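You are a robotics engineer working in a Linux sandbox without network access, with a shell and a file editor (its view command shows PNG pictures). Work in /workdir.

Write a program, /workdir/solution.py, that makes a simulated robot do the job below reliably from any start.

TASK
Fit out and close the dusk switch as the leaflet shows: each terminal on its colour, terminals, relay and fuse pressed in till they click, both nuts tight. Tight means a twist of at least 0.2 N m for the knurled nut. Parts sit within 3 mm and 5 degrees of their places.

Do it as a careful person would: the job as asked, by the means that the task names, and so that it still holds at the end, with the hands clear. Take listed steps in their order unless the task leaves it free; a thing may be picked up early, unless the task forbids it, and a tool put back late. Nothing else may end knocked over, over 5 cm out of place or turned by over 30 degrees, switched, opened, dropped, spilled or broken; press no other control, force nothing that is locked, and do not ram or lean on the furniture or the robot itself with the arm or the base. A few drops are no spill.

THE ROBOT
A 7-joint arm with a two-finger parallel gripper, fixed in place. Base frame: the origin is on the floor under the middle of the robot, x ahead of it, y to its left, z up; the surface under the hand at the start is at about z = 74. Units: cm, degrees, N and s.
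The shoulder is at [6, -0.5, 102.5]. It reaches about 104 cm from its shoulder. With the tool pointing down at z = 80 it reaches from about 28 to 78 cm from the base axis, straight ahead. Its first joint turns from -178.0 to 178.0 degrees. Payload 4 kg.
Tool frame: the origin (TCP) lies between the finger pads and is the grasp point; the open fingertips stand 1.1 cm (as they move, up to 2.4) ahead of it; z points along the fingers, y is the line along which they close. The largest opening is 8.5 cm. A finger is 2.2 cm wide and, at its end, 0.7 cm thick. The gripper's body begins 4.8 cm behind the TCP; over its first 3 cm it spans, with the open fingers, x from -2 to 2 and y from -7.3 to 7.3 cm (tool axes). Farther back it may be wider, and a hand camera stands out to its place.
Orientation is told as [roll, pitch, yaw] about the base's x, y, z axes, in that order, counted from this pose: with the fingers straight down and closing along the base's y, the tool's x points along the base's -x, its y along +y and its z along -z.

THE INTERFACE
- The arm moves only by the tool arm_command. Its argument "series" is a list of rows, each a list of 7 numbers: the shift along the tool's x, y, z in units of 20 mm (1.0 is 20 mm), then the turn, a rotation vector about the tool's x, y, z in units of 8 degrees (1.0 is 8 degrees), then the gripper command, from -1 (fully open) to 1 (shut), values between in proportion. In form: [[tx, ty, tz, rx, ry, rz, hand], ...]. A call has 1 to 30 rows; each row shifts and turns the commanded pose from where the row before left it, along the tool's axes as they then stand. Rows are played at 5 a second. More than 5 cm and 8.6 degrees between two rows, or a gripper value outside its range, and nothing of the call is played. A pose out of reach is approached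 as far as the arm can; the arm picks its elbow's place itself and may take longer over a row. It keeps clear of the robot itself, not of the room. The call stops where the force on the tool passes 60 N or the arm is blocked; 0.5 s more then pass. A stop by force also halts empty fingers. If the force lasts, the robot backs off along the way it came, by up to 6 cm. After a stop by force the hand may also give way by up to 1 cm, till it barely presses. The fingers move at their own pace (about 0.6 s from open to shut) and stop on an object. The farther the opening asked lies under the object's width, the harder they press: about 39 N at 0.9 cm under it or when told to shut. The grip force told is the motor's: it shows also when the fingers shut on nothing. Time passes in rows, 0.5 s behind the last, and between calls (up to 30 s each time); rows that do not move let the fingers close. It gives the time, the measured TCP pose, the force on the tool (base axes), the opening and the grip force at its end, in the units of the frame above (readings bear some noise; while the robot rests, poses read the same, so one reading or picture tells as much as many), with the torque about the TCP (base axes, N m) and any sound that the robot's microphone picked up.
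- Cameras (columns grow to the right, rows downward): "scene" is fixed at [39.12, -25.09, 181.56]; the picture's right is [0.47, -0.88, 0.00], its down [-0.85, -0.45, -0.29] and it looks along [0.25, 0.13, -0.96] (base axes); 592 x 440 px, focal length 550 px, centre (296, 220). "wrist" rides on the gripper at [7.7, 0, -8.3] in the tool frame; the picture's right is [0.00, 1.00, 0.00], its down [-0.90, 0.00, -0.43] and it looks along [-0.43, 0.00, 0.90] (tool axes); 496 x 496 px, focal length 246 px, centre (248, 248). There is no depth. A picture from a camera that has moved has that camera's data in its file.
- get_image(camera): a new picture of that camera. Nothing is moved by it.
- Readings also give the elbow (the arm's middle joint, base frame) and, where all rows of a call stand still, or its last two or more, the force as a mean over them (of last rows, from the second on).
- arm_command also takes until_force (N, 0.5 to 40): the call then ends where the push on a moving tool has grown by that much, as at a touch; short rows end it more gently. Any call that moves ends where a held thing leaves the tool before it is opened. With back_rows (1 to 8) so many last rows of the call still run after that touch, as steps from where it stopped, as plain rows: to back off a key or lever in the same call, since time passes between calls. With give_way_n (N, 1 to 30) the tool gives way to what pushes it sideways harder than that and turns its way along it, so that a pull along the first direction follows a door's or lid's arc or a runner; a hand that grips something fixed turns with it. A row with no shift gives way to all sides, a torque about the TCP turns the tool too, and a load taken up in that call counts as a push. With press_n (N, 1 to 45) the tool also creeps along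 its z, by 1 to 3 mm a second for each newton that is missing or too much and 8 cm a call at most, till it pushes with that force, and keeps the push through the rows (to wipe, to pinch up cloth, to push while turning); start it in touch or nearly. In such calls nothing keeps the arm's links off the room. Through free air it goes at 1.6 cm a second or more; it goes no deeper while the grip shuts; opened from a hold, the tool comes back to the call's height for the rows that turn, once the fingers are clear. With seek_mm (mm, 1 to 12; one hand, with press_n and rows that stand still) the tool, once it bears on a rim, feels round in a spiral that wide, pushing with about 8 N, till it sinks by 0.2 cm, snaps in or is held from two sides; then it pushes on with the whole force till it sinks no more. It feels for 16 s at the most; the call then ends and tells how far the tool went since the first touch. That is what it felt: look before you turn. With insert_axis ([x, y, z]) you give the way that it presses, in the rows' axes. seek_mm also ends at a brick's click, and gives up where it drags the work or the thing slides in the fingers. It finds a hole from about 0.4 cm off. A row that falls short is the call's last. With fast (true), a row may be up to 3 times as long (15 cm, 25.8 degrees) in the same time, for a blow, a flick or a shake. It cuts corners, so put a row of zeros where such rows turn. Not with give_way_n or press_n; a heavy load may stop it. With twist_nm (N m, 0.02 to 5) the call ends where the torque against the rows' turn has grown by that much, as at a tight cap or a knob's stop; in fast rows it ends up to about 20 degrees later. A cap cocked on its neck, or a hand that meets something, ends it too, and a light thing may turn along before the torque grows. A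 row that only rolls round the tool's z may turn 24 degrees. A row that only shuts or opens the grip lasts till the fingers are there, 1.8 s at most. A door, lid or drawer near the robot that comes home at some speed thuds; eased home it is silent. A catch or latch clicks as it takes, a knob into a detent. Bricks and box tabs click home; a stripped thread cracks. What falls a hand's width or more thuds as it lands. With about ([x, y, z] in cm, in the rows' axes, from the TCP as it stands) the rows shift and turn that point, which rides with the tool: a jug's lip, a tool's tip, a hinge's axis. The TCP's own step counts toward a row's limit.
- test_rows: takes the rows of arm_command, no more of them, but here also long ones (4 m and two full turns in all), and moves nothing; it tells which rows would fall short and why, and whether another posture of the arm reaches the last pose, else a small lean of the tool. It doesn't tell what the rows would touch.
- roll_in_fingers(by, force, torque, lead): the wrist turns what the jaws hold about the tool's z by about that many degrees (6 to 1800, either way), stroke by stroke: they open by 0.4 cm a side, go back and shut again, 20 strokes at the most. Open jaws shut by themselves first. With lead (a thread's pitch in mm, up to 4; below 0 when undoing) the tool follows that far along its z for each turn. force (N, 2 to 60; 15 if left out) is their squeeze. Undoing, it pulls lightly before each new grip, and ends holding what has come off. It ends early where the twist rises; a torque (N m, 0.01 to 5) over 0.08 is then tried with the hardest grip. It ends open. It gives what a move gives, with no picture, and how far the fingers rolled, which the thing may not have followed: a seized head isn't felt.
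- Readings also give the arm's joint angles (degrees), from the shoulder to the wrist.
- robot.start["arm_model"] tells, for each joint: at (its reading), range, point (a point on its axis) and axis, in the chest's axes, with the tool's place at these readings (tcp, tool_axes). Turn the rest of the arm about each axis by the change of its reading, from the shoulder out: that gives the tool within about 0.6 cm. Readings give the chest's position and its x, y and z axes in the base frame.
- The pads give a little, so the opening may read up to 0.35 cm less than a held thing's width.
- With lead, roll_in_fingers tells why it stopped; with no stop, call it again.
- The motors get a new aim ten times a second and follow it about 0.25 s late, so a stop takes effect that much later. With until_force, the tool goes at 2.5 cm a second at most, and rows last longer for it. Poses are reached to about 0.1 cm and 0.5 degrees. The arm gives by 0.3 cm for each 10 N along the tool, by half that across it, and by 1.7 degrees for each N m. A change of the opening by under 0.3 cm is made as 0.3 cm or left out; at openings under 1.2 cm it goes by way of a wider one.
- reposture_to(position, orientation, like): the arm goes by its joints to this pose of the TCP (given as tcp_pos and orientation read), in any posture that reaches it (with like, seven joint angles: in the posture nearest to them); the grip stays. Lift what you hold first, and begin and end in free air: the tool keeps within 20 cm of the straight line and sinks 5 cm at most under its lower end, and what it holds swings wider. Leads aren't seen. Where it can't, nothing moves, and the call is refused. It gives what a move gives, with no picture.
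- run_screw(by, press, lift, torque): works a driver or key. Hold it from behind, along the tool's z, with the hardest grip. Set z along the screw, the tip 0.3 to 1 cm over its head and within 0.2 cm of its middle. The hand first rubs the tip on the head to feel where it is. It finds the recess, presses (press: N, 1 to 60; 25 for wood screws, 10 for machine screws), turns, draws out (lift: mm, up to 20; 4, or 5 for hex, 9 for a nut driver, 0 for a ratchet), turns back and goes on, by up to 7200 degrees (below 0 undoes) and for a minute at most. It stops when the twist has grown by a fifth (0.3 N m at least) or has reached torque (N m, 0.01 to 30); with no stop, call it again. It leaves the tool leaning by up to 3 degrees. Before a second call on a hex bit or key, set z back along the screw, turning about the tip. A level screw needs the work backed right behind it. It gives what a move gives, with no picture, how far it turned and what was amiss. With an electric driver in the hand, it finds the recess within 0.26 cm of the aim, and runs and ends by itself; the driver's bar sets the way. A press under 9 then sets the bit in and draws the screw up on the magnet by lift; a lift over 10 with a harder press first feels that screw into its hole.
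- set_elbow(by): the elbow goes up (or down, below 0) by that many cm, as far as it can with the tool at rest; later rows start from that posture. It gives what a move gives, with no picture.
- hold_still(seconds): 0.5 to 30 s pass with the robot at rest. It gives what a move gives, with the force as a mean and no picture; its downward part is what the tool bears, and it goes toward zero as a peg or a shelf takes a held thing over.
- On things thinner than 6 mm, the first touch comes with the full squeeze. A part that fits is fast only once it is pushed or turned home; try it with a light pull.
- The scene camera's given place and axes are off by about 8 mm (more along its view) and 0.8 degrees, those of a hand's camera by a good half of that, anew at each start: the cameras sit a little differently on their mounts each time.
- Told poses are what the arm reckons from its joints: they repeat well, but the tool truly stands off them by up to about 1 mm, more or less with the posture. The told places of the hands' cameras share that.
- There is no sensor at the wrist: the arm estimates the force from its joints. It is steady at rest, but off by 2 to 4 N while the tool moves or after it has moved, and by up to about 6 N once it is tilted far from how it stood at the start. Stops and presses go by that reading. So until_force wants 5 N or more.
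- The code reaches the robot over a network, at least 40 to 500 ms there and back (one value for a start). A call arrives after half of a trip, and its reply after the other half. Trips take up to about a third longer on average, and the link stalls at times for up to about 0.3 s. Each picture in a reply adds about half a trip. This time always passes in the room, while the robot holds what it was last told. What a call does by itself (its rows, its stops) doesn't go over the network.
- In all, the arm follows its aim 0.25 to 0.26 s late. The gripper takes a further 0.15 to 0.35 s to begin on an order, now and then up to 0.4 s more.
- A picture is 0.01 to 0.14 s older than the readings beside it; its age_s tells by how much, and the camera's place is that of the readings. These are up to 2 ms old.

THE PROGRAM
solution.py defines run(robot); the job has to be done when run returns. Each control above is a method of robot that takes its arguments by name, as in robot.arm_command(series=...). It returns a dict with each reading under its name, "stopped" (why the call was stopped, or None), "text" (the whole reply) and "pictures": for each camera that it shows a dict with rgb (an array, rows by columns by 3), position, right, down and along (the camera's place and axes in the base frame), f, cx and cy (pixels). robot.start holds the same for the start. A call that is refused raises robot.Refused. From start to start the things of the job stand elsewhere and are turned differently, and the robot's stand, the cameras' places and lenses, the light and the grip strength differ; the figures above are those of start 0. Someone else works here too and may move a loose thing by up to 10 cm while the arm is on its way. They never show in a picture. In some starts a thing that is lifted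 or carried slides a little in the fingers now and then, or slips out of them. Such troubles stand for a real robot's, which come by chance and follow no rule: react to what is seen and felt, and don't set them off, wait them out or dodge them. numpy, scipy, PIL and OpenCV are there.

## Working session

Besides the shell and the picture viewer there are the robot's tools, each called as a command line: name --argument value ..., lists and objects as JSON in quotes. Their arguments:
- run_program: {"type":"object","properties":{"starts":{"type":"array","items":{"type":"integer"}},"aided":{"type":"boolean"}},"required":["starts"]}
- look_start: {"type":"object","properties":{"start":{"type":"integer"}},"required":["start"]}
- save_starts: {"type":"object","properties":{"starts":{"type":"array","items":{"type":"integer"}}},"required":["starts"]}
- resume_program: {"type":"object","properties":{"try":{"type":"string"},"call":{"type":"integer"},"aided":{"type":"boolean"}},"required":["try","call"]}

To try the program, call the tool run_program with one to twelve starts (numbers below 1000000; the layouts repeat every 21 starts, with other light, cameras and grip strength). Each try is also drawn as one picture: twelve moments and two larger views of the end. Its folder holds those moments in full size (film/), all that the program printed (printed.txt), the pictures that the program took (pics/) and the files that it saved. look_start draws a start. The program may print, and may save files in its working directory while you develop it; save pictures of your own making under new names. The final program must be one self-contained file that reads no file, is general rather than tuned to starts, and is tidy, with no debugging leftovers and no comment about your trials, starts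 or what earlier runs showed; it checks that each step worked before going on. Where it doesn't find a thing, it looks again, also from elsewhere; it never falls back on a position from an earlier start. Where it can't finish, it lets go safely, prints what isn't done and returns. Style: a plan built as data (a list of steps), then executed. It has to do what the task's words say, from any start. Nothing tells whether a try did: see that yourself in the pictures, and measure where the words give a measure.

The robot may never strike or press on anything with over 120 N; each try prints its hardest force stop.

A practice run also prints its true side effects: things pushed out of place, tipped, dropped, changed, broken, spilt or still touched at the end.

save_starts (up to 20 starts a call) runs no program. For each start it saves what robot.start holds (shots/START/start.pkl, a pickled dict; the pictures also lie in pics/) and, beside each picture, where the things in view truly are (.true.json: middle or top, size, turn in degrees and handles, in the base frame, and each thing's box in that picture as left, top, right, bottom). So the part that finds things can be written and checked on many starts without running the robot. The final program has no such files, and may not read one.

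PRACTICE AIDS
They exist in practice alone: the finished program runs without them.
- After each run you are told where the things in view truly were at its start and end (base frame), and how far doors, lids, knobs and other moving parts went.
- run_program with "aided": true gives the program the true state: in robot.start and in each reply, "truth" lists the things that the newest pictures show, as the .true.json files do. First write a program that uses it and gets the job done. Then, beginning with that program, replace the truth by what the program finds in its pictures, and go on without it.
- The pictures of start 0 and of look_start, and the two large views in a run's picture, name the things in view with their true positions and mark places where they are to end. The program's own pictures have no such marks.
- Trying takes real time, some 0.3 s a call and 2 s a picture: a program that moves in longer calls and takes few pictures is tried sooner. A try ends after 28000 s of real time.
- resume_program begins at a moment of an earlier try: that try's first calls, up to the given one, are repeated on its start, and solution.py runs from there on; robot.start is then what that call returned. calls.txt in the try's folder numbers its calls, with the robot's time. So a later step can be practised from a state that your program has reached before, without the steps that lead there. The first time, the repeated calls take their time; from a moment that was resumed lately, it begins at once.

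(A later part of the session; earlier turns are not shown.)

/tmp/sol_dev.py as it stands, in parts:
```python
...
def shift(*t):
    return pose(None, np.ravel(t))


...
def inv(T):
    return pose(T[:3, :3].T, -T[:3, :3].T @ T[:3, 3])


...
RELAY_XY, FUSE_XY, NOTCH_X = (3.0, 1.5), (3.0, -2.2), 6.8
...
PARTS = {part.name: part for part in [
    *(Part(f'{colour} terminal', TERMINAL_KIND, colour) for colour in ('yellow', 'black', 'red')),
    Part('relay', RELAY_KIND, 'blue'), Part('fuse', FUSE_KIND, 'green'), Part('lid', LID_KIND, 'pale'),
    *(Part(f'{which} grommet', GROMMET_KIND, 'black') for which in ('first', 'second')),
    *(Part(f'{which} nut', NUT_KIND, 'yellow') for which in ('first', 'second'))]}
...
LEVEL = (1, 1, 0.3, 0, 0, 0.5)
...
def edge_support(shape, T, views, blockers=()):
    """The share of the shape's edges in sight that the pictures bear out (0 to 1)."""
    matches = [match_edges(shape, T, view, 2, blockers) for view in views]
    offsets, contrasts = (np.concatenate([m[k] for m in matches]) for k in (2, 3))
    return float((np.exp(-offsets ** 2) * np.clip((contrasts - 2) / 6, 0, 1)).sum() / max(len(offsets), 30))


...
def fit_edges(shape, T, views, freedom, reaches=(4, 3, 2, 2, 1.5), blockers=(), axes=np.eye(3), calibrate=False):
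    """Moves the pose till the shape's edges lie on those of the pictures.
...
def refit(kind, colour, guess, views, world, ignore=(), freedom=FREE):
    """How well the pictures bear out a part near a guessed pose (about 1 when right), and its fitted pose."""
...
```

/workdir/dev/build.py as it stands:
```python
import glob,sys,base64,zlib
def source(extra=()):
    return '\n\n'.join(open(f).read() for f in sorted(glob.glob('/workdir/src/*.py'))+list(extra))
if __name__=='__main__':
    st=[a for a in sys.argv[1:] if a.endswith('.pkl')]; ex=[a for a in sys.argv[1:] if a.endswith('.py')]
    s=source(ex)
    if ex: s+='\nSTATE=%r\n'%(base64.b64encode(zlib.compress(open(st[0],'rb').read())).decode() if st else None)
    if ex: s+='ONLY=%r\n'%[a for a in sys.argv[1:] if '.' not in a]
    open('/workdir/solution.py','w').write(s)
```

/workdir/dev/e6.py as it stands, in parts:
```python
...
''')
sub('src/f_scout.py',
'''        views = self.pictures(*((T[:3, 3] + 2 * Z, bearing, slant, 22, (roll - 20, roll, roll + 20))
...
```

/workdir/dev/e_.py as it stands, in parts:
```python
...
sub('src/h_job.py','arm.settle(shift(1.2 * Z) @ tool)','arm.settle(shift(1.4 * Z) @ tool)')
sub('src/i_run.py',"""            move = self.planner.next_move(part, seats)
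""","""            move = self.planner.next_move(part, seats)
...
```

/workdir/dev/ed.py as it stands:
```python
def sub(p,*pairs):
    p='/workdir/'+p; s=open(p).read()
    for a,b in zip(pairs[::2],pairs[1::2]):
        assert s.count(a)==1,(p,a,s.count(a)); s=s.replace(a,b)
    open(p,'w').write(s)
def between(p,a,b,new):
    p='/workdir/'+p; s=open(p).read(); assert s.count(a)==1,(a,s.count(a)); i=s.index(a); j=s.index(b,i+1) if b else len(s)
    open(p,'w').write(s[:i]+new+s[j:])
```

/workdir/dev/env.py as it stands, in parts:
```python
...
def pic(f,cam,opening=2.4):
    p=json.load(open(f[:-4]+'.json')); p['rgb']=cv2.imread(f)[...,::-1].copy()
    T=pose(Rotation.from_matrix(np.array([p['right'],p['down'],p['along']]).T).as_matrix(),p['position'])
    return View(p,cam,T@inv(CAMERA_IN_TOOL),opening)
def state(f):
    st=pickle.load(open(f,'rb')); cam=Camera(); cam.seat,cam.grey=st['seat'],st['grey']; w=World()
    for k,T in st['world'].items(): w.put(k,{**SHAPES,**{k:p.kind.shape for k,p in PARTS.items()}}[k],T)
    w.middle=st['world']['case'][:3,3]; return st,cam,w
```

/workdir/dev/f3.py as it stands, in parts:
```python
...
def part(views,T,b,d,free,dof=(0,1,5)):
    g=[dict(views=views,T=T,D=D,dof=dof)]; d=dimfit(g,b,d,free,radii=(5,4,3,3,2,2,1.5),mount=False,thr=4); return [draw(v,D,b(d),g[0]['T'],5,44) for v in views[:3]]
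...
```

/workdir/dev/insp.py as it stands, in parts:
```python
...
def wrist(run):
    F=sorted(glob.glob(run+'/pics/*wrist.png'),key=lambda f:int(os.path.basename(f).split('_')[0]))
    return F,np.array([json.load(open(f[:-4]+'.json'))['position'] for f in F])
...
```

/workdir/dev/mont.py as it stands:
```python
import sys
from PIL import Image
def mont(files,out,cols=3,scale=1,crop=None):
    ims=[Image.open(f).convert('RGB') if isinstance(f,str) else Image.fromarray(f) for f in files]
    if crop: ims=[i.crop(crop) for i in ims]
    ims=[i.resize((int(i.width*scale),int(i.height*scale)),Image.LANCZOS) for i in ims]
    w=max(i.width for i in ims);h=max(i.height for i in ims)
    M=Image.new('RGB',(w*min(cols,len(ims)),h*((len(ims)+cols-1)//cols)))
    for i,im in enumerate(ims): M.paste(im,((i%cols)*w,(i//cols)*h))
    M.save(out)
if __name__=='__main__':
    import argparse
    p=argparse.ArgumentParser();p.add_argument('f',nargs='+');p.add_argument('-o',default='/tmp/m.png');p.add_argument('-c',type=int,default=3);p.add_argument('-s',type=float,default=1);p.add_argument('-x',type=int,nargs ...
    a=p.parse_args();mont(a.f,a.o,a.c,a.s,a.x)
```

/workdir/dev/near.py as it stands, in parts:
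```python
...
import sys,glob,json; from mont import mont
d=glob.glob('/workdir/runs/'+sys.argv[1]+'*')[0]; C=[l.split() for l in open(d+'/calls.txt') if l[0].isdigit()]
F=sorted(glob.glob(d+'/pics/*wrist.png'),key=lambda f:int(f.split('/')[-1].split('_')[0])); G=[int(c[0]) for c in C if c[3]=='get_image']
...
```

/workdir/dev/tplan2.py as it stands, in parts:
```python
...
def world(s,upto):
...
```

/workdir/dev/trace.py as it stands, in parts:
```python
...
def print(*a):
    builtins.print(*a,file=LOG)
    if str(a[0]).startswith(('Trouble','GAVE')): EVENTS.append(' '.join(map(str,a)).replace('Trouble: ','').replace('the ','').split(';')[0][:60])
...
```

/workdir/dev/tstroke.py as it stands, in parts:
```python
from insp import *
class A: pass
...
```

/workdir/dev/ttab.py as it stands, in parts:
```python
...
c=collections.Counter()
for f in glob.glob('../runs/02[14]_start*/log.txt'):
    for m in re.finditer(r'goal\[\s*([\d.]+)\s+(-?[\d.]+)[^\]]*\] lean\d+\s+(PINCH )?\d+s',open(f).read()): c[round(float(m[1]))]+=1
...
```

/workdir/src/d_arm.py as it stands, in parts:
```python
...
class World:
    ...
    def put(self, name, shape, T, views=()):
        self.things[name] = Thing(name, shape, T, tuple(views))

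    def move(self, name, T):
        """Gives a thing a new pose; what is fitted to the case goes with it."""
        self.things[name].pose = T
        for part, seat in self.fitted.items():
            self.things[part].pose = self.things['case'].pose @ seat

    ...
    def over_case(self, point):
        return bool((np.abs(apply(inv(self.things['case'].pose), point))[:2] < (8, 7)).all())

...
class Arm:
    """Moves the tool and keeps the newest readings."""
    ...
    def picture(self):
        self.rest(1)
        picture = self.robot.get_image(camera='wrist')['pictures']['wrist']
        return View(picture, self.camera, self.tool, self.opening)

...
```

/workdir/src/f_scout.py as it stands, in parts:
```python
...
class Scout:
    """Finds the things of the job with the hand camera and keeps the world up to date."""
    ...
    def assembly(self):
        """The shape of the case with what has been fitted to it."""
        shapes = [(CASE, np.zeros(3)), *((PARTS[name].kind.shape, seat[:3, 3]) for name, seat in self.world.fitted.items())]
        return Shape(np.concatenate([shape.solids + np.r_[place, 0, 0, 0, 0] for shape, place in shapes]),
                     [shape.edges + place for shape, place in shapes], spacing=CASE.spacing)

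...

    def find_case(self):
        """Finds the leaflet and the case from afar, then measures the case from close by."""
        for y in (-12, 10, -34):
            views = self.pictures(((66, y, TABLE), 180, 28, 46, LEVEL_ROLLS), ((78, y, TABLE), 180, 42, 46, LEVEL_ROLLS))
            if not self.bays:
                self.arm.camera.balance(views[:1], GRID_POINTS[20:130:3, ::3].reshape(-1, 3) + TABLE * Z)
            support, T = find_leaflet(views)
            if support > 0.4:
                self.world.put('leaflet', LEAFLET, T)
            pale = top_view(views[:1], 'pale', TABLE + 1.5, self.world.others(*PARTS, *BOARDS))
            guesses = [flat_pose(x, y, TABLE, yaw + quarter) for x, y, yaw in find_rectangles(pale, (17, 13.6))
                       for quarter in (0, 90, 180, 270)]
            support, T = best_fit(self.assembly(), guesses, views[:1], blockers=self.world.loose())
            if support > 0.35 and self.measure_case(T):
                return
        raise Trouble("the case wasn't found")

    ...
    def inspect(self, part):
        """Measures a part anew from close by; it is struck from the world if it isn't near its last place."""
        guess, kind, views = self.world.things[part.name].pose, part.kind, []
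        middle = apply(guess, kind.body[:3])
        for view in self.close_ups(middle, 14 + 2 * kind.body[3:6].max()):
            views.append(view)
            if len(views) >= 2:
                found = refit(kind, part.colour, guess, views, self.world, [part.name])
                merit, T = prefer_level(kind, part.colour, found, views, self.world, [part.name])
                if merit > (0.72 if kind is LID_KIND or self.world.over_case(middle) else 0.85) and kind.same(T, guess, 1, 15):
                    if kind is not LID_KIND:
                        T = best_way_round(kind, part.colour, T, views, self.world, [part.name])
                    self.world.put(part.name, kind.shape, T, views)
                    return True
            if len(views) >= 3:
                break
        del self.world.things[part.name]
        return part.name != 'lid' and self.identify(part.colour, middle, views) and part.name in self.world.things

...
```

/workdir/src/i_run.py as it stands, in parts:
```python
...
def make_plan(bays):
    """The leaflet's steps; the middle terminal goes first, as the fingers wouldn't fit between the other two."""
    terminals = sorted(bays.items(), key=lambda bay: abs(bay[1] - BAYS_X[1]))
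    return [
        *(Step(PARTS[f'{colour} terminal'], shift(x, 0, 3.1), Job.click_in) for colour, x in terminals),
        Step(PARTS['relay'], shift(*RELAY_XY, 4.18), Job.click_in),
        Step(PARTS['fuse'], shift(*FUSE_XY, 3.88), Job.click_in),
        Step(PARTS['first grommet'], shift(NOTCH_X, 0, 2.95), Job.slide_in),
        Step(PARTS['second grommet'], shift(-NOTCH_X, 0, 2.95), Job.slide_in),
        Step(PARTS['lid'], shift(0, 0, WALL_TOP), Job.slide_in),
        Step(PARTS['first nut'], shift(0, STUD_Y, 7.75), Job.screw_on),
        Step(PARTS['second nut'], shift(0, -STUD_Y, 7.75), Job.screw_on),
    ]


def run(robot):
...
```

View /tmp/m.png

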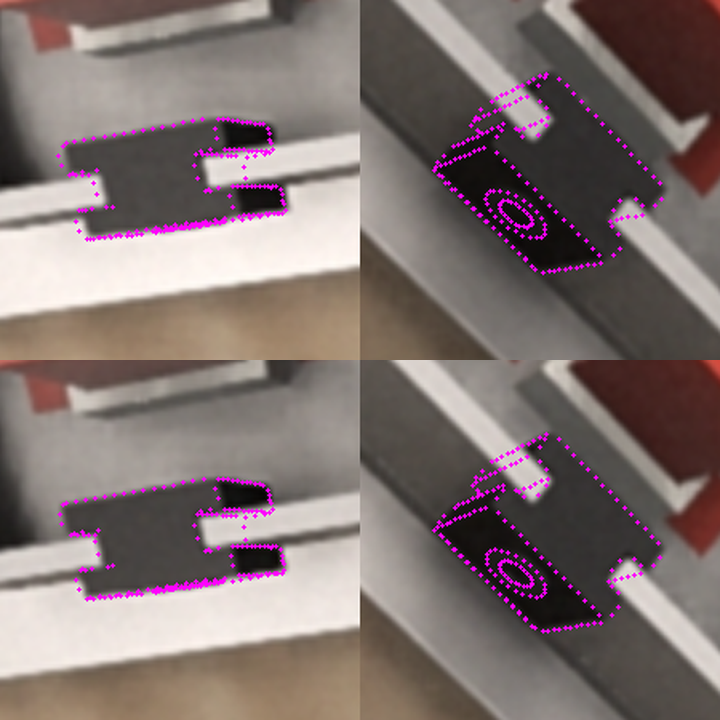

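```bash
cd /workdir/dev; cat > e1.py <<'E'
from ed import *
sub('src/f_scout.py','''    def find_case(self):''','''    def follow_case(self, views):
        """Measures the case in the pictures of a part that is in it, so that both share the same errors."""
        shape, loose = self.assembly(), self.world.loose()
        T = fit_edges(shape, self.world.things['case'].pose, views, LEVEL, (6, 4, 3, 2, 1.5), loose)
        if edge_support(shape, T, views, loose) > 0.5:
            self.world.move('case', T)

    def find_case(self):''','''                    self.world.put(part.name, kind.shape, T, views)
                    return True
            if len''','''                    self.world.put(part.name, kind.shape, T, views)
                    if self.world.over_case(middle):
                        self.follow_case(views)
                    return True
            if len''')
sub('src/i_run.py','shift(NOTCH_X, 0, 2.95)','shift(NOTCH_X, 0, 2.98)','shift(-NOTCH_X, 0, 2.95)','shift(-NOTCH_X, 0, 2.98)')
E
python3 e1.py; cat > tseat.py <<'E'
from env import *
import re
from multiprocessing import Pool
class R: pass
def go(run):
    calls=[l.split() for l in open(run+'/calls.txt') if 'get_image' in l]; out=[]; L=open(run+'/log.txt').read()
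    for m in re.finditer(r'm[\d.]+/(\d) [^\n]*\n== (\w+ grommet|lid|\w+ nut) #(\d+) clock (\d+)',L):
        st,cam,w=state(f'{run}/state_{m[3]}.pkl'); w.fitted=dict(st['fitted']); p=PARTS[m[2]]; seat=w.fitted.pop(p.name)
        ids=[c[0] for c in calls if float(c[1])<int(m[4])+1.5][-int(m[1]):]
        views=[pic(glob.glob(f'{run}/pics/{int(i):03d}_wrist.png')[0],cam,4.4) for i in ids]
        merit,T=refit(p.kind,p.colour,w.things[p.name].pose,views,w,[p.name],LEVEL); w.put(p.name,p.kind.shape,T)
        r=R(); r.start=st['start']; sc=Scout(Arm(r,w)); C=w.things['case'].pose
        before=(inv(C@seat)@T)[:3,3]; sc.follow_case(views); C2=w.things['case'].pose
        out.append((run[8:],p.name,merit,before,(inv(C2@seat)@T)[:3,3],edge_support(sc.assembly(),C2,views,w.loose())))
    return out
res=sum(Pool(2).map(go,sorted(glob.glob('../runs/02[15]_start*'))),[])
for word in('grommet','lid','nut'):
    r=[x for x in res if x[1].endswith(word)]
    print(word,len(r),'before',np.percentile([np.linalg.norm(x[3]) for x in r],[50,90,100]),'after',np.percentile([np.linalg.norm(x[4]) for x in r],[50,90,100]),'mean',np.mean([x[4] for x in r],0),'support',np.percentile([x[5] for x in r],[0,10,50]))
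    for x in sorted(r,key=lambda x:-np.linalg.norm(x[4]))[:3]: print('   ',*x)
E
python3 tseat.py
```

```text
multiprocessing.pool.RemoteTraceback: 
"""
Traceback (most recent call last):
  File "/workdir/dev/tseat.py", line 10, in go
    views=[pic(glob.glob(f'{run}/pics/{int(i):03d}_wrist.png')[0],cam,4.4) for i in ids]
               ~~~~~~~~~~~~~~~~~~~~~~~~~~~~~~~~~~~~~~~~~~~~~~~^^^
IndexError: list index out of range
"""

The above exception was the direct cause of the following exception:

Traceback (most recent call last):
  File "/workdir/dev/tseat.py", line 16, in <module>
    res=sum(Pool(2).map(go,sorted(glob.glob('../runs/02[15]_start*'))),[])
            ~~~~~~~~~~~^^^^^^^^^^^^^^^^^^^^^^^^^^^^^^^^^^^^^^^^^^^^^^^
IndexError: list index out of range
```

```bash
cd /workdir/dev; python3 - <<'E'
from ed import *
sub('dev/tseat.py','from env import *','from insp import *',"out=[]; L=","out=[]; F=wrist(run)[0][-len(calls):]; L=","ids=[c[0] for c in calls if","ids=[f for f,c in zip(F,calls) if","glob.glob(f'{run}/pics/{int(i):03d}_wrist.png')[0]","i")
E
python3 tseat.py
```

```text
grommet 44 before [0.09 0.13 0.24] after [0.05 0.07 0.09] mean [ 0.01 -0.    0.03] support [0.64 0.71 0.76]
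    025_start40 second grommet 0.9377824630371925 [-0.05  0.11  0.21] [0.   0.05 0.07] 0.7420717097841971
    025_start40 first grommet 0.905835844367218 [0.   0.1  0.17] [-0.01  0.05  0.07] 0.7143279732406101
    021_start15 first grommet 0.9355228999133984 [-0.    0.04  0.1 ] [-0.02  0.01  0.08] 0.658272178473406
lid 21 before [0.1  0.12 0.14] after [0.07 0.09 0.12] mean [ 0.02 -0.    0.02] support [0.66 0.69 0.75]
    025_start25 lid 0.9542215468438912 [ 0.08 -0.04 -0.04] [ 0.01 -0.    0.12] 0.688375083798461
    021_start13 lid 0.995158447971407 [-0.01 -0.06 -0.02] [ 0.05 -0.07 -0.03] 0.700216338513267
    021_start16 lid 0.976847464192166 [ 0.06 -0.07 -0.02] [-0.06 -0.02  0.06] 0.7919249562635177
nut 42 before [0.08 0.14 0.19] after [0.07 0.12 0.15] mean [-0.  0.  0.] support [0.56 0.6  0.71]
    025_start27 first nut 0.9014711248614796 [-0.03  0.05  0.01] [-0.03 -0.04 -0.14] 0.5943760533734468
    021_start18 second nut 0.9172158767222076 [-0.08 -0.03  0.15] [0.01 0.08 0.11] 0.707092126752195
    021_start18 first nut 0.8977174993083913 [-0.13  0.04  0.13] [0.01 0.1  0.08] 0.726898006551367
```

```bash
cd /workdir; rm -rf runs/020_* ; python3 dev/build.py dev/trace.py dev/x1.py dev/xdrop.py
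```

```text
(no output)
```

run_program --starts '[4,8,11,19,42,44,45,47,51,52,56,58]' --aided true

```text
start 4: the program ran to its end; ended at 3631 s after 1685 calls; force stops 0; side effects: none; picture: runs/026_start4/film.png
truly, at the start (base frame, cm): dusk switch case middle [56.6, -1.7, 78.0], turned 91.0 degrees; slide-in grommet middle [51.7, -26.3, 75.9], turned 121.0 degrees; slide-in grommet middle [58.2, -23.8, 75.9], turned -74.0 degrees; sensor lid middle [68.7, -36.4, 77.6], turned -4.0 degrees; rail terminal middle [68.0, 11.0, 75.5], turned -81.0 degrees; rail terminal middle [78.6, 22.2, 75.4], turned -2.0 degrees; rail terminal middle [64.4, 11.8, 75.5], turned -36.0 degrees; plug-in relay middle [74.8, 30.9, 76.0], turned -24.0 degrees; plug-in fuse middle [71.1, 33.1, 74.4], turned -104.0 degrees; knurled nut middle [68.8, -21.5, 75.6], turned -82.0 degrees; knurled nut middle [52.8, -17.1, 75.1], turned -8.0 degrees; electrics board middle [64.1, 20.5, 75.0], turned -92.0 degrees
truly, at the end (base frame, cm): dusk switch case middle [56.7, -1.7, 78.0], turned 91.0 degrees; sensor lid middle [56.7, -1.7, 80.7], turned 91.0 degrees; knurled nut middle [62.3, -1.6, 81.5], turned -10.0 degrees; knurled nut middle [51.1, -1.8, 81.5], turned -64.0 degrees; closing board middle [64.7, -29.2, 74.4], turned -91.0 degrees
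fitted 10 calls 1683 clock 3630.7 cpu 172.002104907
DROP black terminal | arm didn't arrive: held thing left tool | DROP yellow terminal | arm didn't arrive: held thing left tool | arm didn't arrive: held thing left tool | DROP fuse | DROP lid | first nut isn't held as it should be

start 8: the program ran to its end; ended at 3310 s after 1527 calls; force stops 1, the hardest at 68 N; side effects: none; picture: runs/026_start8/film.png
truly, at the start (base frame, cm): dusk switch case middle [63.2, 0.2, 78.0], turned 158.0 degrees; slide-in grommet middle [51.8, -31.2, 75.9], turned 178.0 degrees; slide-in grommet middle [68.6, -12.8, 75.4], turned 1.0 degrees; sensor lid middle [68.3, -29.7, 77.6], turned 82.0 degrees; rail terminal middle [59.2, 35.1, 75.5], turned 1.0 degrees; rail terminal middle [70.7, 35.1, 75.5], turned 76.0 degrees; rail terminal middle [75.6, 29.1, 75.3], turned -5.0 degrees; plug-in relay middle [71.0, 30.0, 76.0], turned 9.0 degrees; plug-in fuse middle [72.3, 18.7, 75.3], turned -44.0 degrees; knurled nut middle [57.9, -28.6, 75.6], turned -176.0 degrees; knurled nut middle [50.8, -26.5, 75.6], turned -146.0 degrees; electrics board middle [60.8, 29.6, 75.0], turned -95.0 degrees
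truly, at the end (base frame, cm): dusk switch case middle [63.2, 0.2, 78.0], turned 158.0 degrees; slide-in grommet middle [56.9, 2.7, 77.0], turned -23.0 degrees; sensor lid middle [63.2, 0.2, 80.7], turned 158.0 degrees; knurled nut middle [61.1, -5.0, 81.5], turned 166.0 degrees; closing board middle [64.6, -25.1, 74.4], turned -89.0 degrees
fitted 10 calls 1525 clock 3310.3 cpu 112.9954194
arm didn't arrive: held thing left tool | DROP yellow terminal | arm stopped on its way: stopped in row 1: force on tool pass | arm fell short of a pose | arm stopped on its way: stopped in row 1: held thing left to | arm didn't arrive: held thing left tool | DROP second nut

start 11: the program ran to its end; ended at 3306 s after 1530 calls; force stops 0; side effects: none; picture: runs/026_start11/film.png
truly, at the start (base frame, cm): dusk switch case middle [56.1, -13.5, 78.0], turned 69.0 degrees; slide-in grommet middle [69.5, -30.6, 75.9], turned 22.0 degrees; slide-in grommet middle [66.9, -38.2, 75.9], turned 172.0 degrees; sensor lid middle [62.5, -50.7, 77.6], turned 90.0 degrees; rail terminal middle [54.3, 18.1, 75.5], turned 162.0 degrees; rail terminal middle [60.2, 16.5, 75.5], turned 119.0 degrees; rail terminal middle [62.8, 22.6, 75.5], turned 69.0 degrees; plug-in relay middle [58.4, 8.8, 76.0], turned 29.0 degrees; plug-in fuse middle [44.8, 1.2, 75.3], turned 175.0 degrees; knurled nut middle [55.5, -34.1, 75.6], turned -45.0 degrees; knurled nut middle [45.2, -45.2, 75.6], turned -68.0 degrees; closing board middle [59.3, -40.2, 74.4], turned -92.0 degrees
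truly, at the end (base frame, cm): dusk switch case middle [56.1, -13.5, 78.0], turned 69.0 degrees; sensor lid middle [56.1, -13.5, 80.7], turned 69.0 degrees; knurled nut middle [61.3, -15.5, 81.5], turned -16.0 degrees; knurled nut middle [50.9, -11.5, 81.5], turned 109.0 degrees; closing board middle [59.3, -40.2, 74.4], turned -92.0 degrees; electrics board middle [54.2, 14.0, 75.0], turned -74.0 degrees
fitted 10 calls 1529 clock 3305.7 cpu 138.526369593
DROP black terminal | DROP relay | DROP fuse | DROP lid | DROP first nut | DROP second nut

start 19: the program ran to its end; ended at 4053 s after 1743 calls; force stops 0; side effects: none; picture: runs/026_start19/film.png
truly, at the start (base frame, cm): dusk switch case middle [59.2, -32.4, 78.0], turned -105.0 degrees; slide-in grommet middle [60.4, -53.6, 75.9], turned 82.0 degrees; slide-in grommet middle [49.4, -51.1, 75.9], turned -50.0 degrees; sensor lid middle [67.2, -67.1, 77.6], turned 69.0 degrees; rail terminal middle [72.5, -4.4, 75.5], turned -178.0 degrees; rail terminal middle [65.4, -9.8, 75.5], turned -166.0 degrees; rail terminal middle [49.6, -19.1, 74.6], turned -37.0 degrees; plug-in relay middle [65.2, -1.7, 76.0], turned 148.0 degrees; plug-in fuse middle [76.2, 0.2, 75.3], turned 168.0 degrees; knurled nut middle [73.9, -48.2, 75.6], turned -2.0 degrees; knurled nut middle [57.9, -48.1, 75.6], turned 34.0 degrees
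truly, at the end (base frame, cm): dusk switch case middle [54.4, -31.3, 78.0], turned -116.0 degrees; slide-in grommet middle [57.8, -26.4, 76.8], turned 64.0 degrees; slide-in grommet middle [51.4, -37.4, 77.0], turned -116.0 degrees; sensor lid middle [67.2, -67.1, 77.6], turned 69.0 degrees; rail terminal middle [56.1, -27.9, 77.1], turned 64.0 degrees; rail terminal middle [55.3, -29.4, 77.1], turned 64.0 degrees; rail terminal middle [54.6, -30.9, 77.1], turned 64.0 degrees; plug-in relay middle [54.4, -34.6, 77.7], turned -116.0 degrees; plug-in fuse middle [51.1, -33.0, 77.4], turned -116.0 degrees; knurled nut middle [73.9, -48.2, 75.6], turned -2.0 degrees; knurled nut middle [57.9, -48.1, 75.6], turned 34.0 degrees; electrics board middle [63.5, -8.2, 75.0], turned -97.0 degrees
fitted 6 calls 1743 clock 4053.3 cpu 988.78151738
DROP yellow terminal | DROP relay | DROP second grommet | drag | drag | drag | drag | drag | drag | drag | drag | second grommet can't be turned upright | drag | there is no way to grip second grommet | second grommet isn't where it was | drag | arm didn't arrive: held thing left tool | drag | there is no way to grip second grommet | drag | there is no way to grip second grommet | drag | there is no way to grip second grommet | drag | there is no way to grip second grommet | GAVE UP second grommet

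start 42: the program ran to its end; ended at 6552 s after 2335 calls; force stops 0; side effects: none; picture: runs/026_start42/film.png
truly, at the start (base frame, cm): dusk switch case middle [59.5, -12.5, 78.0], turned -118.0 degrees; slide-in grommet middle [62.0, -26.2, 75.2], turned -175.0 degrees; slide-in grommet middle [72.8, -29.3, 75.9], turned -15.0 degrees; sensor lid middle [72.8, -45.7, 77.6], turned 102.0 degrees; rail terminal middle [63.9, 22.9, 75.2], turned 89.0 degrees; rail terminal middle [73.4, 11.9, 75.5], turned -27.0 degrees; rail terminal middle [72.1, 7.4, 75.5], turned 88.0 degrees; plug-in relay middle [64.3, 17.7, 76.0], turned 46.0 degrees; plug-in fuse middle [58.7, 12.3, 76.5], turned -91.0 degrees; knurled nut middle [49.1, -28.7, 75.1], turned -100.0 degrees; knurled nut middle [58.5, -33.9, 75.6], turned 85.0 degrees; closing board middle [64.0, -39.0, 74.4], turned -90.0 degrees
truly, at the end (base frame, cm): dusk switch case middle [59.5, -12.5, 78.0], turned -118.0 degrees; slide-in grommet middle [62.0, -26.2, 75.2], turned -175.0 degrees; slide-in grommet middle [72.8, -29.3, 75.9], turned -15.0 degrees; sensor lid middle [72.8, -45.7, 77.6], turned 102.0 degrees; rail terminal middle [63.9, 22.9, 75.2], turned 89.0 degrees; rail terminal middle [73.4, 11.9, 75.5], turned -27.0 degrees; rail terminal middle [72.1, 7.4, 75.5], turned 88.0 degrees; plug-in relay middle [64.3, 17.7, 76.0], turned 46.0 degrees; plug-in fuse middle [58.7, 12.3, 76.5], turned -91.0 degrees; knurled nut middle [49.1, -28.7, 75.1], turned -100.0 degrees; electrics board middle [63.5, 11.1, 75.0], turned -91.0 degrees
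fitted 0 calls 2335 clock 6552.4 cpu 2179.386984016
black terminal isn't where it was | black terminal isn't where it was | black terminal isn't where it was | black terminal isn't where it was | black terminal isn't where it was | case wasn't found | black terminal isn't where it was | black terminal isn't where it was | black terminal isn't where it was | GAVE UP black terminal

start 44: the program ran to its end; ended at 3391 s after 1456 calls; force stops 0; side effects: none; picture: runs/026_start44/film.png
truly, at the start (base frame, cm): dusk switch case middle [66.8, -7.7, 78.0], turned 33.0 degrees; slide-in grommet middle [70.2, -22.1, 74.6], turned -97.0 degrees; slide-in grommet middle [68.0, -30.6, 75.9], turned 153.0 degrees; sensor lid middle [67.7, -45.0, 77.6], turned 117.0 degrees; rail terminal middle [75.6, 26.4, 75.5], turned 31.0 degrees; rail terminal middle [49.9, 12.7, 75.5], turned 90.0 degrees; rail terminal middle [73.4, 9.9, 75.5], turned -15.0 degrees; plug-in relay middle [73.8, 19.7, 76.0], turned 117.0 degrees; plug-in fuse middle [63.9, 18.9, 75.3], turned -173.0 degrees; knurled nut middle [59.0, -30.5, 75.6], turned -72.0 degrees; knurled nut middle [49.5, -22.5, 74.9], turned 138.0 degrees; closing board middle [63.3, -33.9, 74.4], turned -97.0 degrees
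truly, at the end (base frame, cm): dusk switch case middle [66.8, -7.7, 78.0], turned 33.0 degrees; slide-in grommet middle [72.5, -4.0, 77.0], turned 33.0 degrees; slide-in grommet middle [61.1, -11.4, 77.0], turned -146.0 degrees; sensor lid middle [66.7, -7.8, 80.7], turned 33.0 degrees; knurled nut middle [63.7, -3.0, 81.5], turned -82.0 degrees; knurled nut middle [69.8, -12.4, 81.5], turned 162.0 degrees; closing board middle [63.3, -33.9, 74.4], turned -97.0 degrees
fitted 10 calls 1455 clock 3390.4 cpu 160.417780828
DROP black terminal | arm didn't arrive: held thing left tool | arm stopped on its way: stopped in row 4: held thing left to | DROP first grommet | lid isn't held as it should be | arm didn't arrive: held thing left tool

start 45: the program ran to its end; ended at 2674 s after 1033 calls; force stops 0; side effects: none; picture: runs/026_start45/film.png
truly, at the start (base frame, cm): dusk switch case middle [63.3, -15.4, 78.0], turned -172.0 degrees; slide-in grommet middle [56.9, -32.0, 75.9], turned -47.0 degrees; slide-in grommet middle [65.4, -26.0, 75.2], turned 180.0 degrees; sensor lid middle [63.2, -49.8, 77.6], turned -141.0 degrees; rail terminal middle [76.4, 6.4, 75.5], turned -152.0 degrees; rail terminal middle [69.0, 20.2, 75.5], turned 75.0 degrees; rail terminal middle [57.3, 3.2, 75.5], turned -145.0 degrees; plug-in relay middle [79.7, 11.4, 76.0], turned -3.0 degrees; plug-in fuse middle [61.6, -1.1, 75.3], turned -173.0 degrees; knurled nut middle [81.4, -27.1, 75.1], turned -32.0 degrees; knurled nut middle [54.7, -27.0, 75.1], turned -178.0 degrees; closing board middle [69.0, -39.0, 74.4], turned -90.0 degrees
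truly, at the end (base frame, cm): dusk switch case middle [63.3, -15.4, 78.0], turned -172.0 degrees; slide-in grommet middle [56.9, -32.0, 75.9], turned -47.0 degrees; slide-in grommet middle [65.4, -26.0, 75.2], turned 180.0 degrees; sensor lid middle [63.2, -49.8, 77.6], turned -141.0 degrees; rail terminal middle [6.6, -15.7, 5.2], turned -170.0 degrees; rail terminal middle [69.0, 20.2, 75.5], turned 76.0 degrees; rail terminal middle [57.3, 3.2, 75.5], turned -147.0 degrees; plug-in relay middle [79.7, 11.4, 76.0], turned -3.0 degrees; plug-in fuse middle [61.6, -1.1, 75.3], turned -173.0 degrees; knurled nut middle [81.4, -27.1, 75.1], turned -32.0 degrees; knurled nut middle [54.7, -27.0, 75.1], turned -178.0 degrees
fitted 0 calls 1033 clock 2674.2 cpu 108.435301533
arm didn't arrive: held thing left tool | arm didn't arrive: held thing left tool | red terminal isn't where it was | red terminal isn't where it was | red terminal isn't where it was | red terminal isn't where it was | red terminal isn't where it was | red terminal isn't where it was | red terminal isn't where it was | GAVE UP red terminal

start 47: the program ran to its end; ended at 3736 s after 1771 calls; force stops 0; side effects: none; picture: runs/026_start47/film.png
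truly, at the start (base frame, cm): dusk switch case middle [61.9, -4.6, 78.0], turned -148.0 degrees; slide-in grommet middle [69.9, -22.2, 75.9], turned -146.0 degrees; slide-in grommet middle [55.9, -26.5, 75.9], turned 93.0 degrees; sensor lid middle [80.1, -33.9, 77.6], turned 86.0 degrees; rail terminal middle [66.2, 11.6, 75.3], turned -70.0 degrees; rail terminal middle [78.7, 31.5, 75.5], turned 18.0 degrees; rail terminal middle [61.3, 19.0, 75.5], turned 23.0 degrees; plug-in relay middle [79.6, 13.9, 75.3], turned -86.0 degrees; plug-in fuse middle [64.9, 24.4, 75.3], turned 94.0 degrees; knurled nut middle [59.7, -40.8, 75.2], turned -165.0 degrees; knurled nut middle [54.2, -32.6, 75.1], turned -56.0 degrees; closing board middle [69.0, -29.0, 74.4], turned -90.0 degrees
truly, at the end (base frame, cm): dusk switch case middle [61.8, -4.7, 78.0], turned -149.0 degrees; slide-in grommet middle [56.0, -8.1, 77.0], turned -149.0 degrees; sensor lid middle [61.8, -4.6, 80.7], turned -149.0 degrees; knurled nut middle [58.9, 0.1, 81.5], turned 127.0 degrees; knurled nut middle [64.7, -9.4, 81.5], turned -92.0 degrees; closing board middle [69.0, -29.0, 74.4], turned -90.0 degrees
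fitted 10 calls 1771 clock 3735.7 cpu 148.916218342
DROP black terminal | DROP fuse | drag | arm didn't arrive: held thing left tool | DROP lid | DROP first nut | DROP second nut | second nut isn't held as it should be

start 51: the program ran to its end; ended at 8625 s after 2736 calls; force stops 2, the hardest at 60 N; side effects: none; picture: runs/026_start51/film.png
truly, at the start (base frame, cm): dusk switch case middle [63.9, -13.3, 78.0], turned -36.0 degrees; slide-in grommet middle [63.7, -37.4, 75.9], turned -161.0 degrees; slide-in grommet middle [55.6, -38.9, 75.9], turned -155.0 degrees; sensor lid middle [75.4, -39.3, 77.6], turned 4.0 degrees; rail terminal middle [62.7, 22.9, 75.2], turned 90.0 degrees; rail terminal middle [78.1, 2.3, 75.5], turned -78.0 degrees; rail terminal middle [75.1, 18.7, 75.5], turned -91.0 degrees; plug-in relay middle [82.6, 16.8, 76.0], turned 173.0 degrees; plug-in fuse middle [55.7, 7.9, 75.3], turned -132.0 degrees; knurled nut middle [62.3, -44.8, 75.6], turned -72.0 degrees; knurled nut middle [67.3, -28.2, 75.6], turned 81.0 degrees; electrics board middle [69.0, 11.0, 75.0], turned -90.0 degrees
truly, at the end (base frame, cm): dusk switch case middle [63.9, -13.3, 78.0], turned -36.0 degrees; slide-in grommet middle [63.7, -37.4, 75.9], turned -161.0 degrees; slide-in grommet middle [55.6, -38.9, 75.9], turned -155.0 degrees; sensor lid middle [75.4, -39.3, 77.6], turned 4.0 degrees; rail terminal middle [60.8, -11.1, 77.1], turned 144.0 degrees; rail terminal middle [62.2, -12.1, 77.1], turned -36.0 degrees; rail terminal middle [63.6, -13.1, 77.1], turned -36.0 degrees; plug-in relay middle [67.2, -13.8, 77.9], turned -36.0 degrees; plug-in fuse middle [66.8, -18.1, 76.9], turned -36.0 degrees; knurled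 nut middle [62.3, -44.8, 75.6], turned -72.0 degrees; knurled nut middle [67.3, -28.2, 75.6], turned 81.0 degrees; electrics board middle [69.0, 11.0, 75.0], turned -90.0 degrees
fitted 4 calls 2735 clock 8624.5 cpu 5099.172394108
DROP black terminal | DROP fuse | drag | drag | fuse isn't held as it should be | drag | drag | drag | drag | drag | drag | drag | drag | fuse can't be turned upright | drag | drag | drag | drag | drag | drag | drag | drag | fuse can't be turned upright | drag | drag | drag | drag | drag | drag | drag | drag | fuse can't be turned upright | drag | drag | drag | drag | drag | drag | fuse isn't where it was | drag | drag | drag | drag | drag | drag | drag | drag | fuse can't be turned upright | drag | drag | drag | drag | drag | drag | drag | drag | fuse can't be turned upright | drag | drag | d

start 52: the program ran to its end; ended at 5285 s after 2055 calls; force stops 0; side effects: none; picture: runs/026_start52/film.png
truly, at the start (base frame, cm): dusk switch case middle [51.9, -13.1, 78.0], turned 10.0 degrees; slide-in grommet middle [52.5, -46.9, 75.9], turned 33.0 degrees; slide-in grommet middle [43.8, -38.3, 74.6], turned 44.0 degrees; sensor lid middle [62.6, -35.3, 77.6], turned 82.0 degrees; rail terminal middle [58.1, 1.1, 75.5], turned -10.0 degrees; rail terminal middle [71.0, 3.5, 75.5], turned -41.0 degrees; rail terminal middle [50.7, -1.5, 75.1], turned -93.0 degrees; plug-in relay middle [45.8, 1.4, 76.0], turned -59.0 degrees; plug-in fuse middle [66.1, 0.7, 75.3], turned 74.0 degrees; knurled nut middle [46.9, -30.0, 75.6], turned -45.0 degrees; knurled nut middle [44.3, -42.3, 75.1], turned 107.0 degrees; electrics board middle [58.9, 10.3, 75.0], turned -93.0 degrees; dusk switch leaflet middle [85.9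, -7.4, 87.3], turned -91.0 degrees; closing board middle [59.4, -39.3, 74.4], turned -93.0 degrees
truly, at the end (base frame, cm): dusk switch case middle [51.9, -13.1, 78.0], turned 10.0 degrees; slide-in grommet middle [45.1, -14.3, 77.0], turned 10.0 degrees; sensor lid middle [51.9, -13.2, 80.7], turned -170.0 degrees; knurled nut middle [50.9, -7.6, 81.5], turned -23.0 degrees; knurled nut middle [52.8, -18.7, 81.5], turned -89.0 degrees; closing board middle [59.4, -39.4, 74.4], turned -92.0 degrees; electrics board middle [58.8, 10.4, 75.0], turned -93.0 degrees
fitted 10 calls 2053 clock 5285.0 cpu 608.553823584
DROP black terminal | arm didn't arrive: held thing left tool | arm didn't arrive: held thing left tool | arm didn't arrive: held thing left tool | DROP fuse | DROP first grommet | first grommet isn't where it was | first grommet isn't where it was | DROP second grommet | arm didn't arrive: held thing left tool | DROP first nut | DROP second nut | second nut isn't held as it should be

start 56: the program ran to its end; ended at 4498 s after 2036 calls; force stops 0; side effects: none; picture: runs/026_start56/film.png
truly, at the start (base frame, cm): dusk switch case middle [66.2, -16.6, 78.0], turned -11.0 degrees; slide-in grommet middle [50.6, -35.9, 75.9], turned 119.0 degrees; slide-in grommet middle [70.5, -30.7, 75.2], turned -170.0 degrees; sensor lid middle [70.2, -53.2, 77.6], turned -51.0 degrees; rail terminal middle [59.7, -3.8, 75.5], turned -108.0 degrees; rail terminal middle [74.6, 4.4, 75.5], turned 166.0 degrees; rail terminal middle [73.0, 15.9, 75.5], turned 78.0 degrees; plug-in relay middle [65.7, -2.3, 76.0], turned 130.0 degrees; plug-in fuse middle [62.5, 7.1, 75.3], turned -140.0 degrees; knurled nut middle [77.1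, -38.2, 75.6], turned -133.0 degrees; knurled nut middle [49.1, -44.0, 75.1], turned 71.0 degrees; electrics board middle [64.0, 6.1, 75.0], turned -90.0 degrees
truly, at the end (base frame, cm): dusk switch case middle [66.1, -16.7, 78.0], turned -12.0 degrees; slide-in grommet middle [59.5, -15.3, 77.0], turned 168.0 degrees; sensor lid middle [66.2, -16.7, 80.7], turned -12.0 degrees; knurled nut middle [65.0, -22.2, 81.5], turned -60.0 degrees; knurled nut middle [67.3, -11.2, 81.5], turned -48.0 degrees; electrics board middle [64.1, 6.0, 75.0], turned -90.0 degrees
fitted 10 calls 2036 clock 4497.9 cpu 206.682592164
arm stopped on its way: stopped in row 4: held thing left to | DROP black terminal | arm didn't arrive: held thing left tool | DROP relay | first grommet isn't held as it should be | arm didn't arrive: held thing left tool | DROP lid | arm didn't arrive: held thing left tool | arm didn't arrive: held thing left tool | arm didn't arrive: held thing left tool | arm didn't arrive: held thing left tool

start 58: the program ran to its end; ended at 4029 s after 1899 calls; force stops 0; side effects: none; picture: runs/026_start58/film.png
truly, at the start (base frame, cm): dusk switch case middle [61.5, -13.6, 78.0], turned -94.0 degrees; slide-in grommet middle [54.9, -52.2, 75.2], turned -4.0 degrees; slide-in grommet middle [43.0, -31.0, 74.6], turned 136.0 degrees; sensor lid middle [61.6, -32.8, 77.6], turned 165.0 degrees; rail terminal middle [63.3, 2.3, 75.4], turned -85.0 degrees; rail terminal middle [45.0, 9.2, 75.5], turned -37.0 degrees; rail terminal middle [70.3, 7.3, 75.5], turned -5.0 degrees; plug-in relay middle [57.5, 19.0, 76.0], turned 135.0 degrees; plug-in fuse middle [58.0, 8.1, 75.3], turned -60.0 degrees; knurled nut middle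 [67.4, -47.9, 75.6], turned -11.0 degrees; knurled nut middle [46.8, -47.6, 75.6], turned 89.0 degrees; closing board middle [59.0, -39.0, 74.4], turned -90.0 degrees
truly, at the end (base frame, cm): dusk switch case middle [61.5, -13.6, 78.0], turned -94.0 degrees; sensor lid middle [61.5, -13.5, 80.7], turned 86.0 degrees; knurled nut middle [55.9, -13.2, 81.5], turned -5.0 degrees; knurled nut middle [67.1, -13.9, 81.5], turned -123.0 degrees; closing board middle [59.0, -39.0, 74.4], turned -90.0 degrees; electrics board middle [56.4, 13.1, 75.0], turned -85.0 degrees
fitted 10 calls 1898 clock 4028.7 cpu 157.795006098
DROP black terminal | arm didn't arrive: held thing left tool | DROP fuse | DROP lid | arm didn't arrive: held thing left tool | first nut isn't held as it should be | arm didn't arrive: held thing left tool | arm didn't arrive: held thing left tool | arm didn't arrive: held thing left tool
```

```bash
cd /workdir; ls; ls runs | tail -30; wc -l src/*; cat dev/p.sh
```

```text
dev
pics
runs
shots
solution.py
src
start0
024_start19
024_start4
024_start5
024_start6
024_start8
024_start9
025_start22
025_start23
025_start25
025_start27
025_start28
025_start29
025_start31
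025_start33
025_start34
025_start36
025_start38
025_start40
026_start11
026_start19
026_start4
026_start42
026_start44
026_start45
026_start47
026_start51
026_start52
026_start56
026_start58
026_start8
    12 src/00_head.py
   173 src/a_geom.py
   108 src/b_shapes.py
   102 src/b_zkinds.py
   187 src/c_vision.py
   351 src/d_arm.py
   278 src/e_find.py
   228 src/f_scout.py
   246 src/g_plan.py
   207 src/h_job.py
   140 src/i_run.py
  2032 total
#!/bin/bash
# p.sh RUN [from-pattern] : compact log
f=$(ls -d /workdir/runs/$1*| head -1)/printed.txt
[ -f ${f%/*}/log.txt ] && f=${f%/*}/log.txt
sed -n "/${2:-.}/,\$p" $f | sed -e 's/ it found no way there; nothing moved//; s/stopped in row [0-9]*: the force on the tool changed by as much as was asked/TOUCH/; s/; the commanded pose is now the meas[a-z ]*//; s/the tool went since the first touch/went/; s/  */ /g; s/\[ /[/g; s/ \]/]/g; s/ terminal/T/g' | cut -c1-${W:-200}
```

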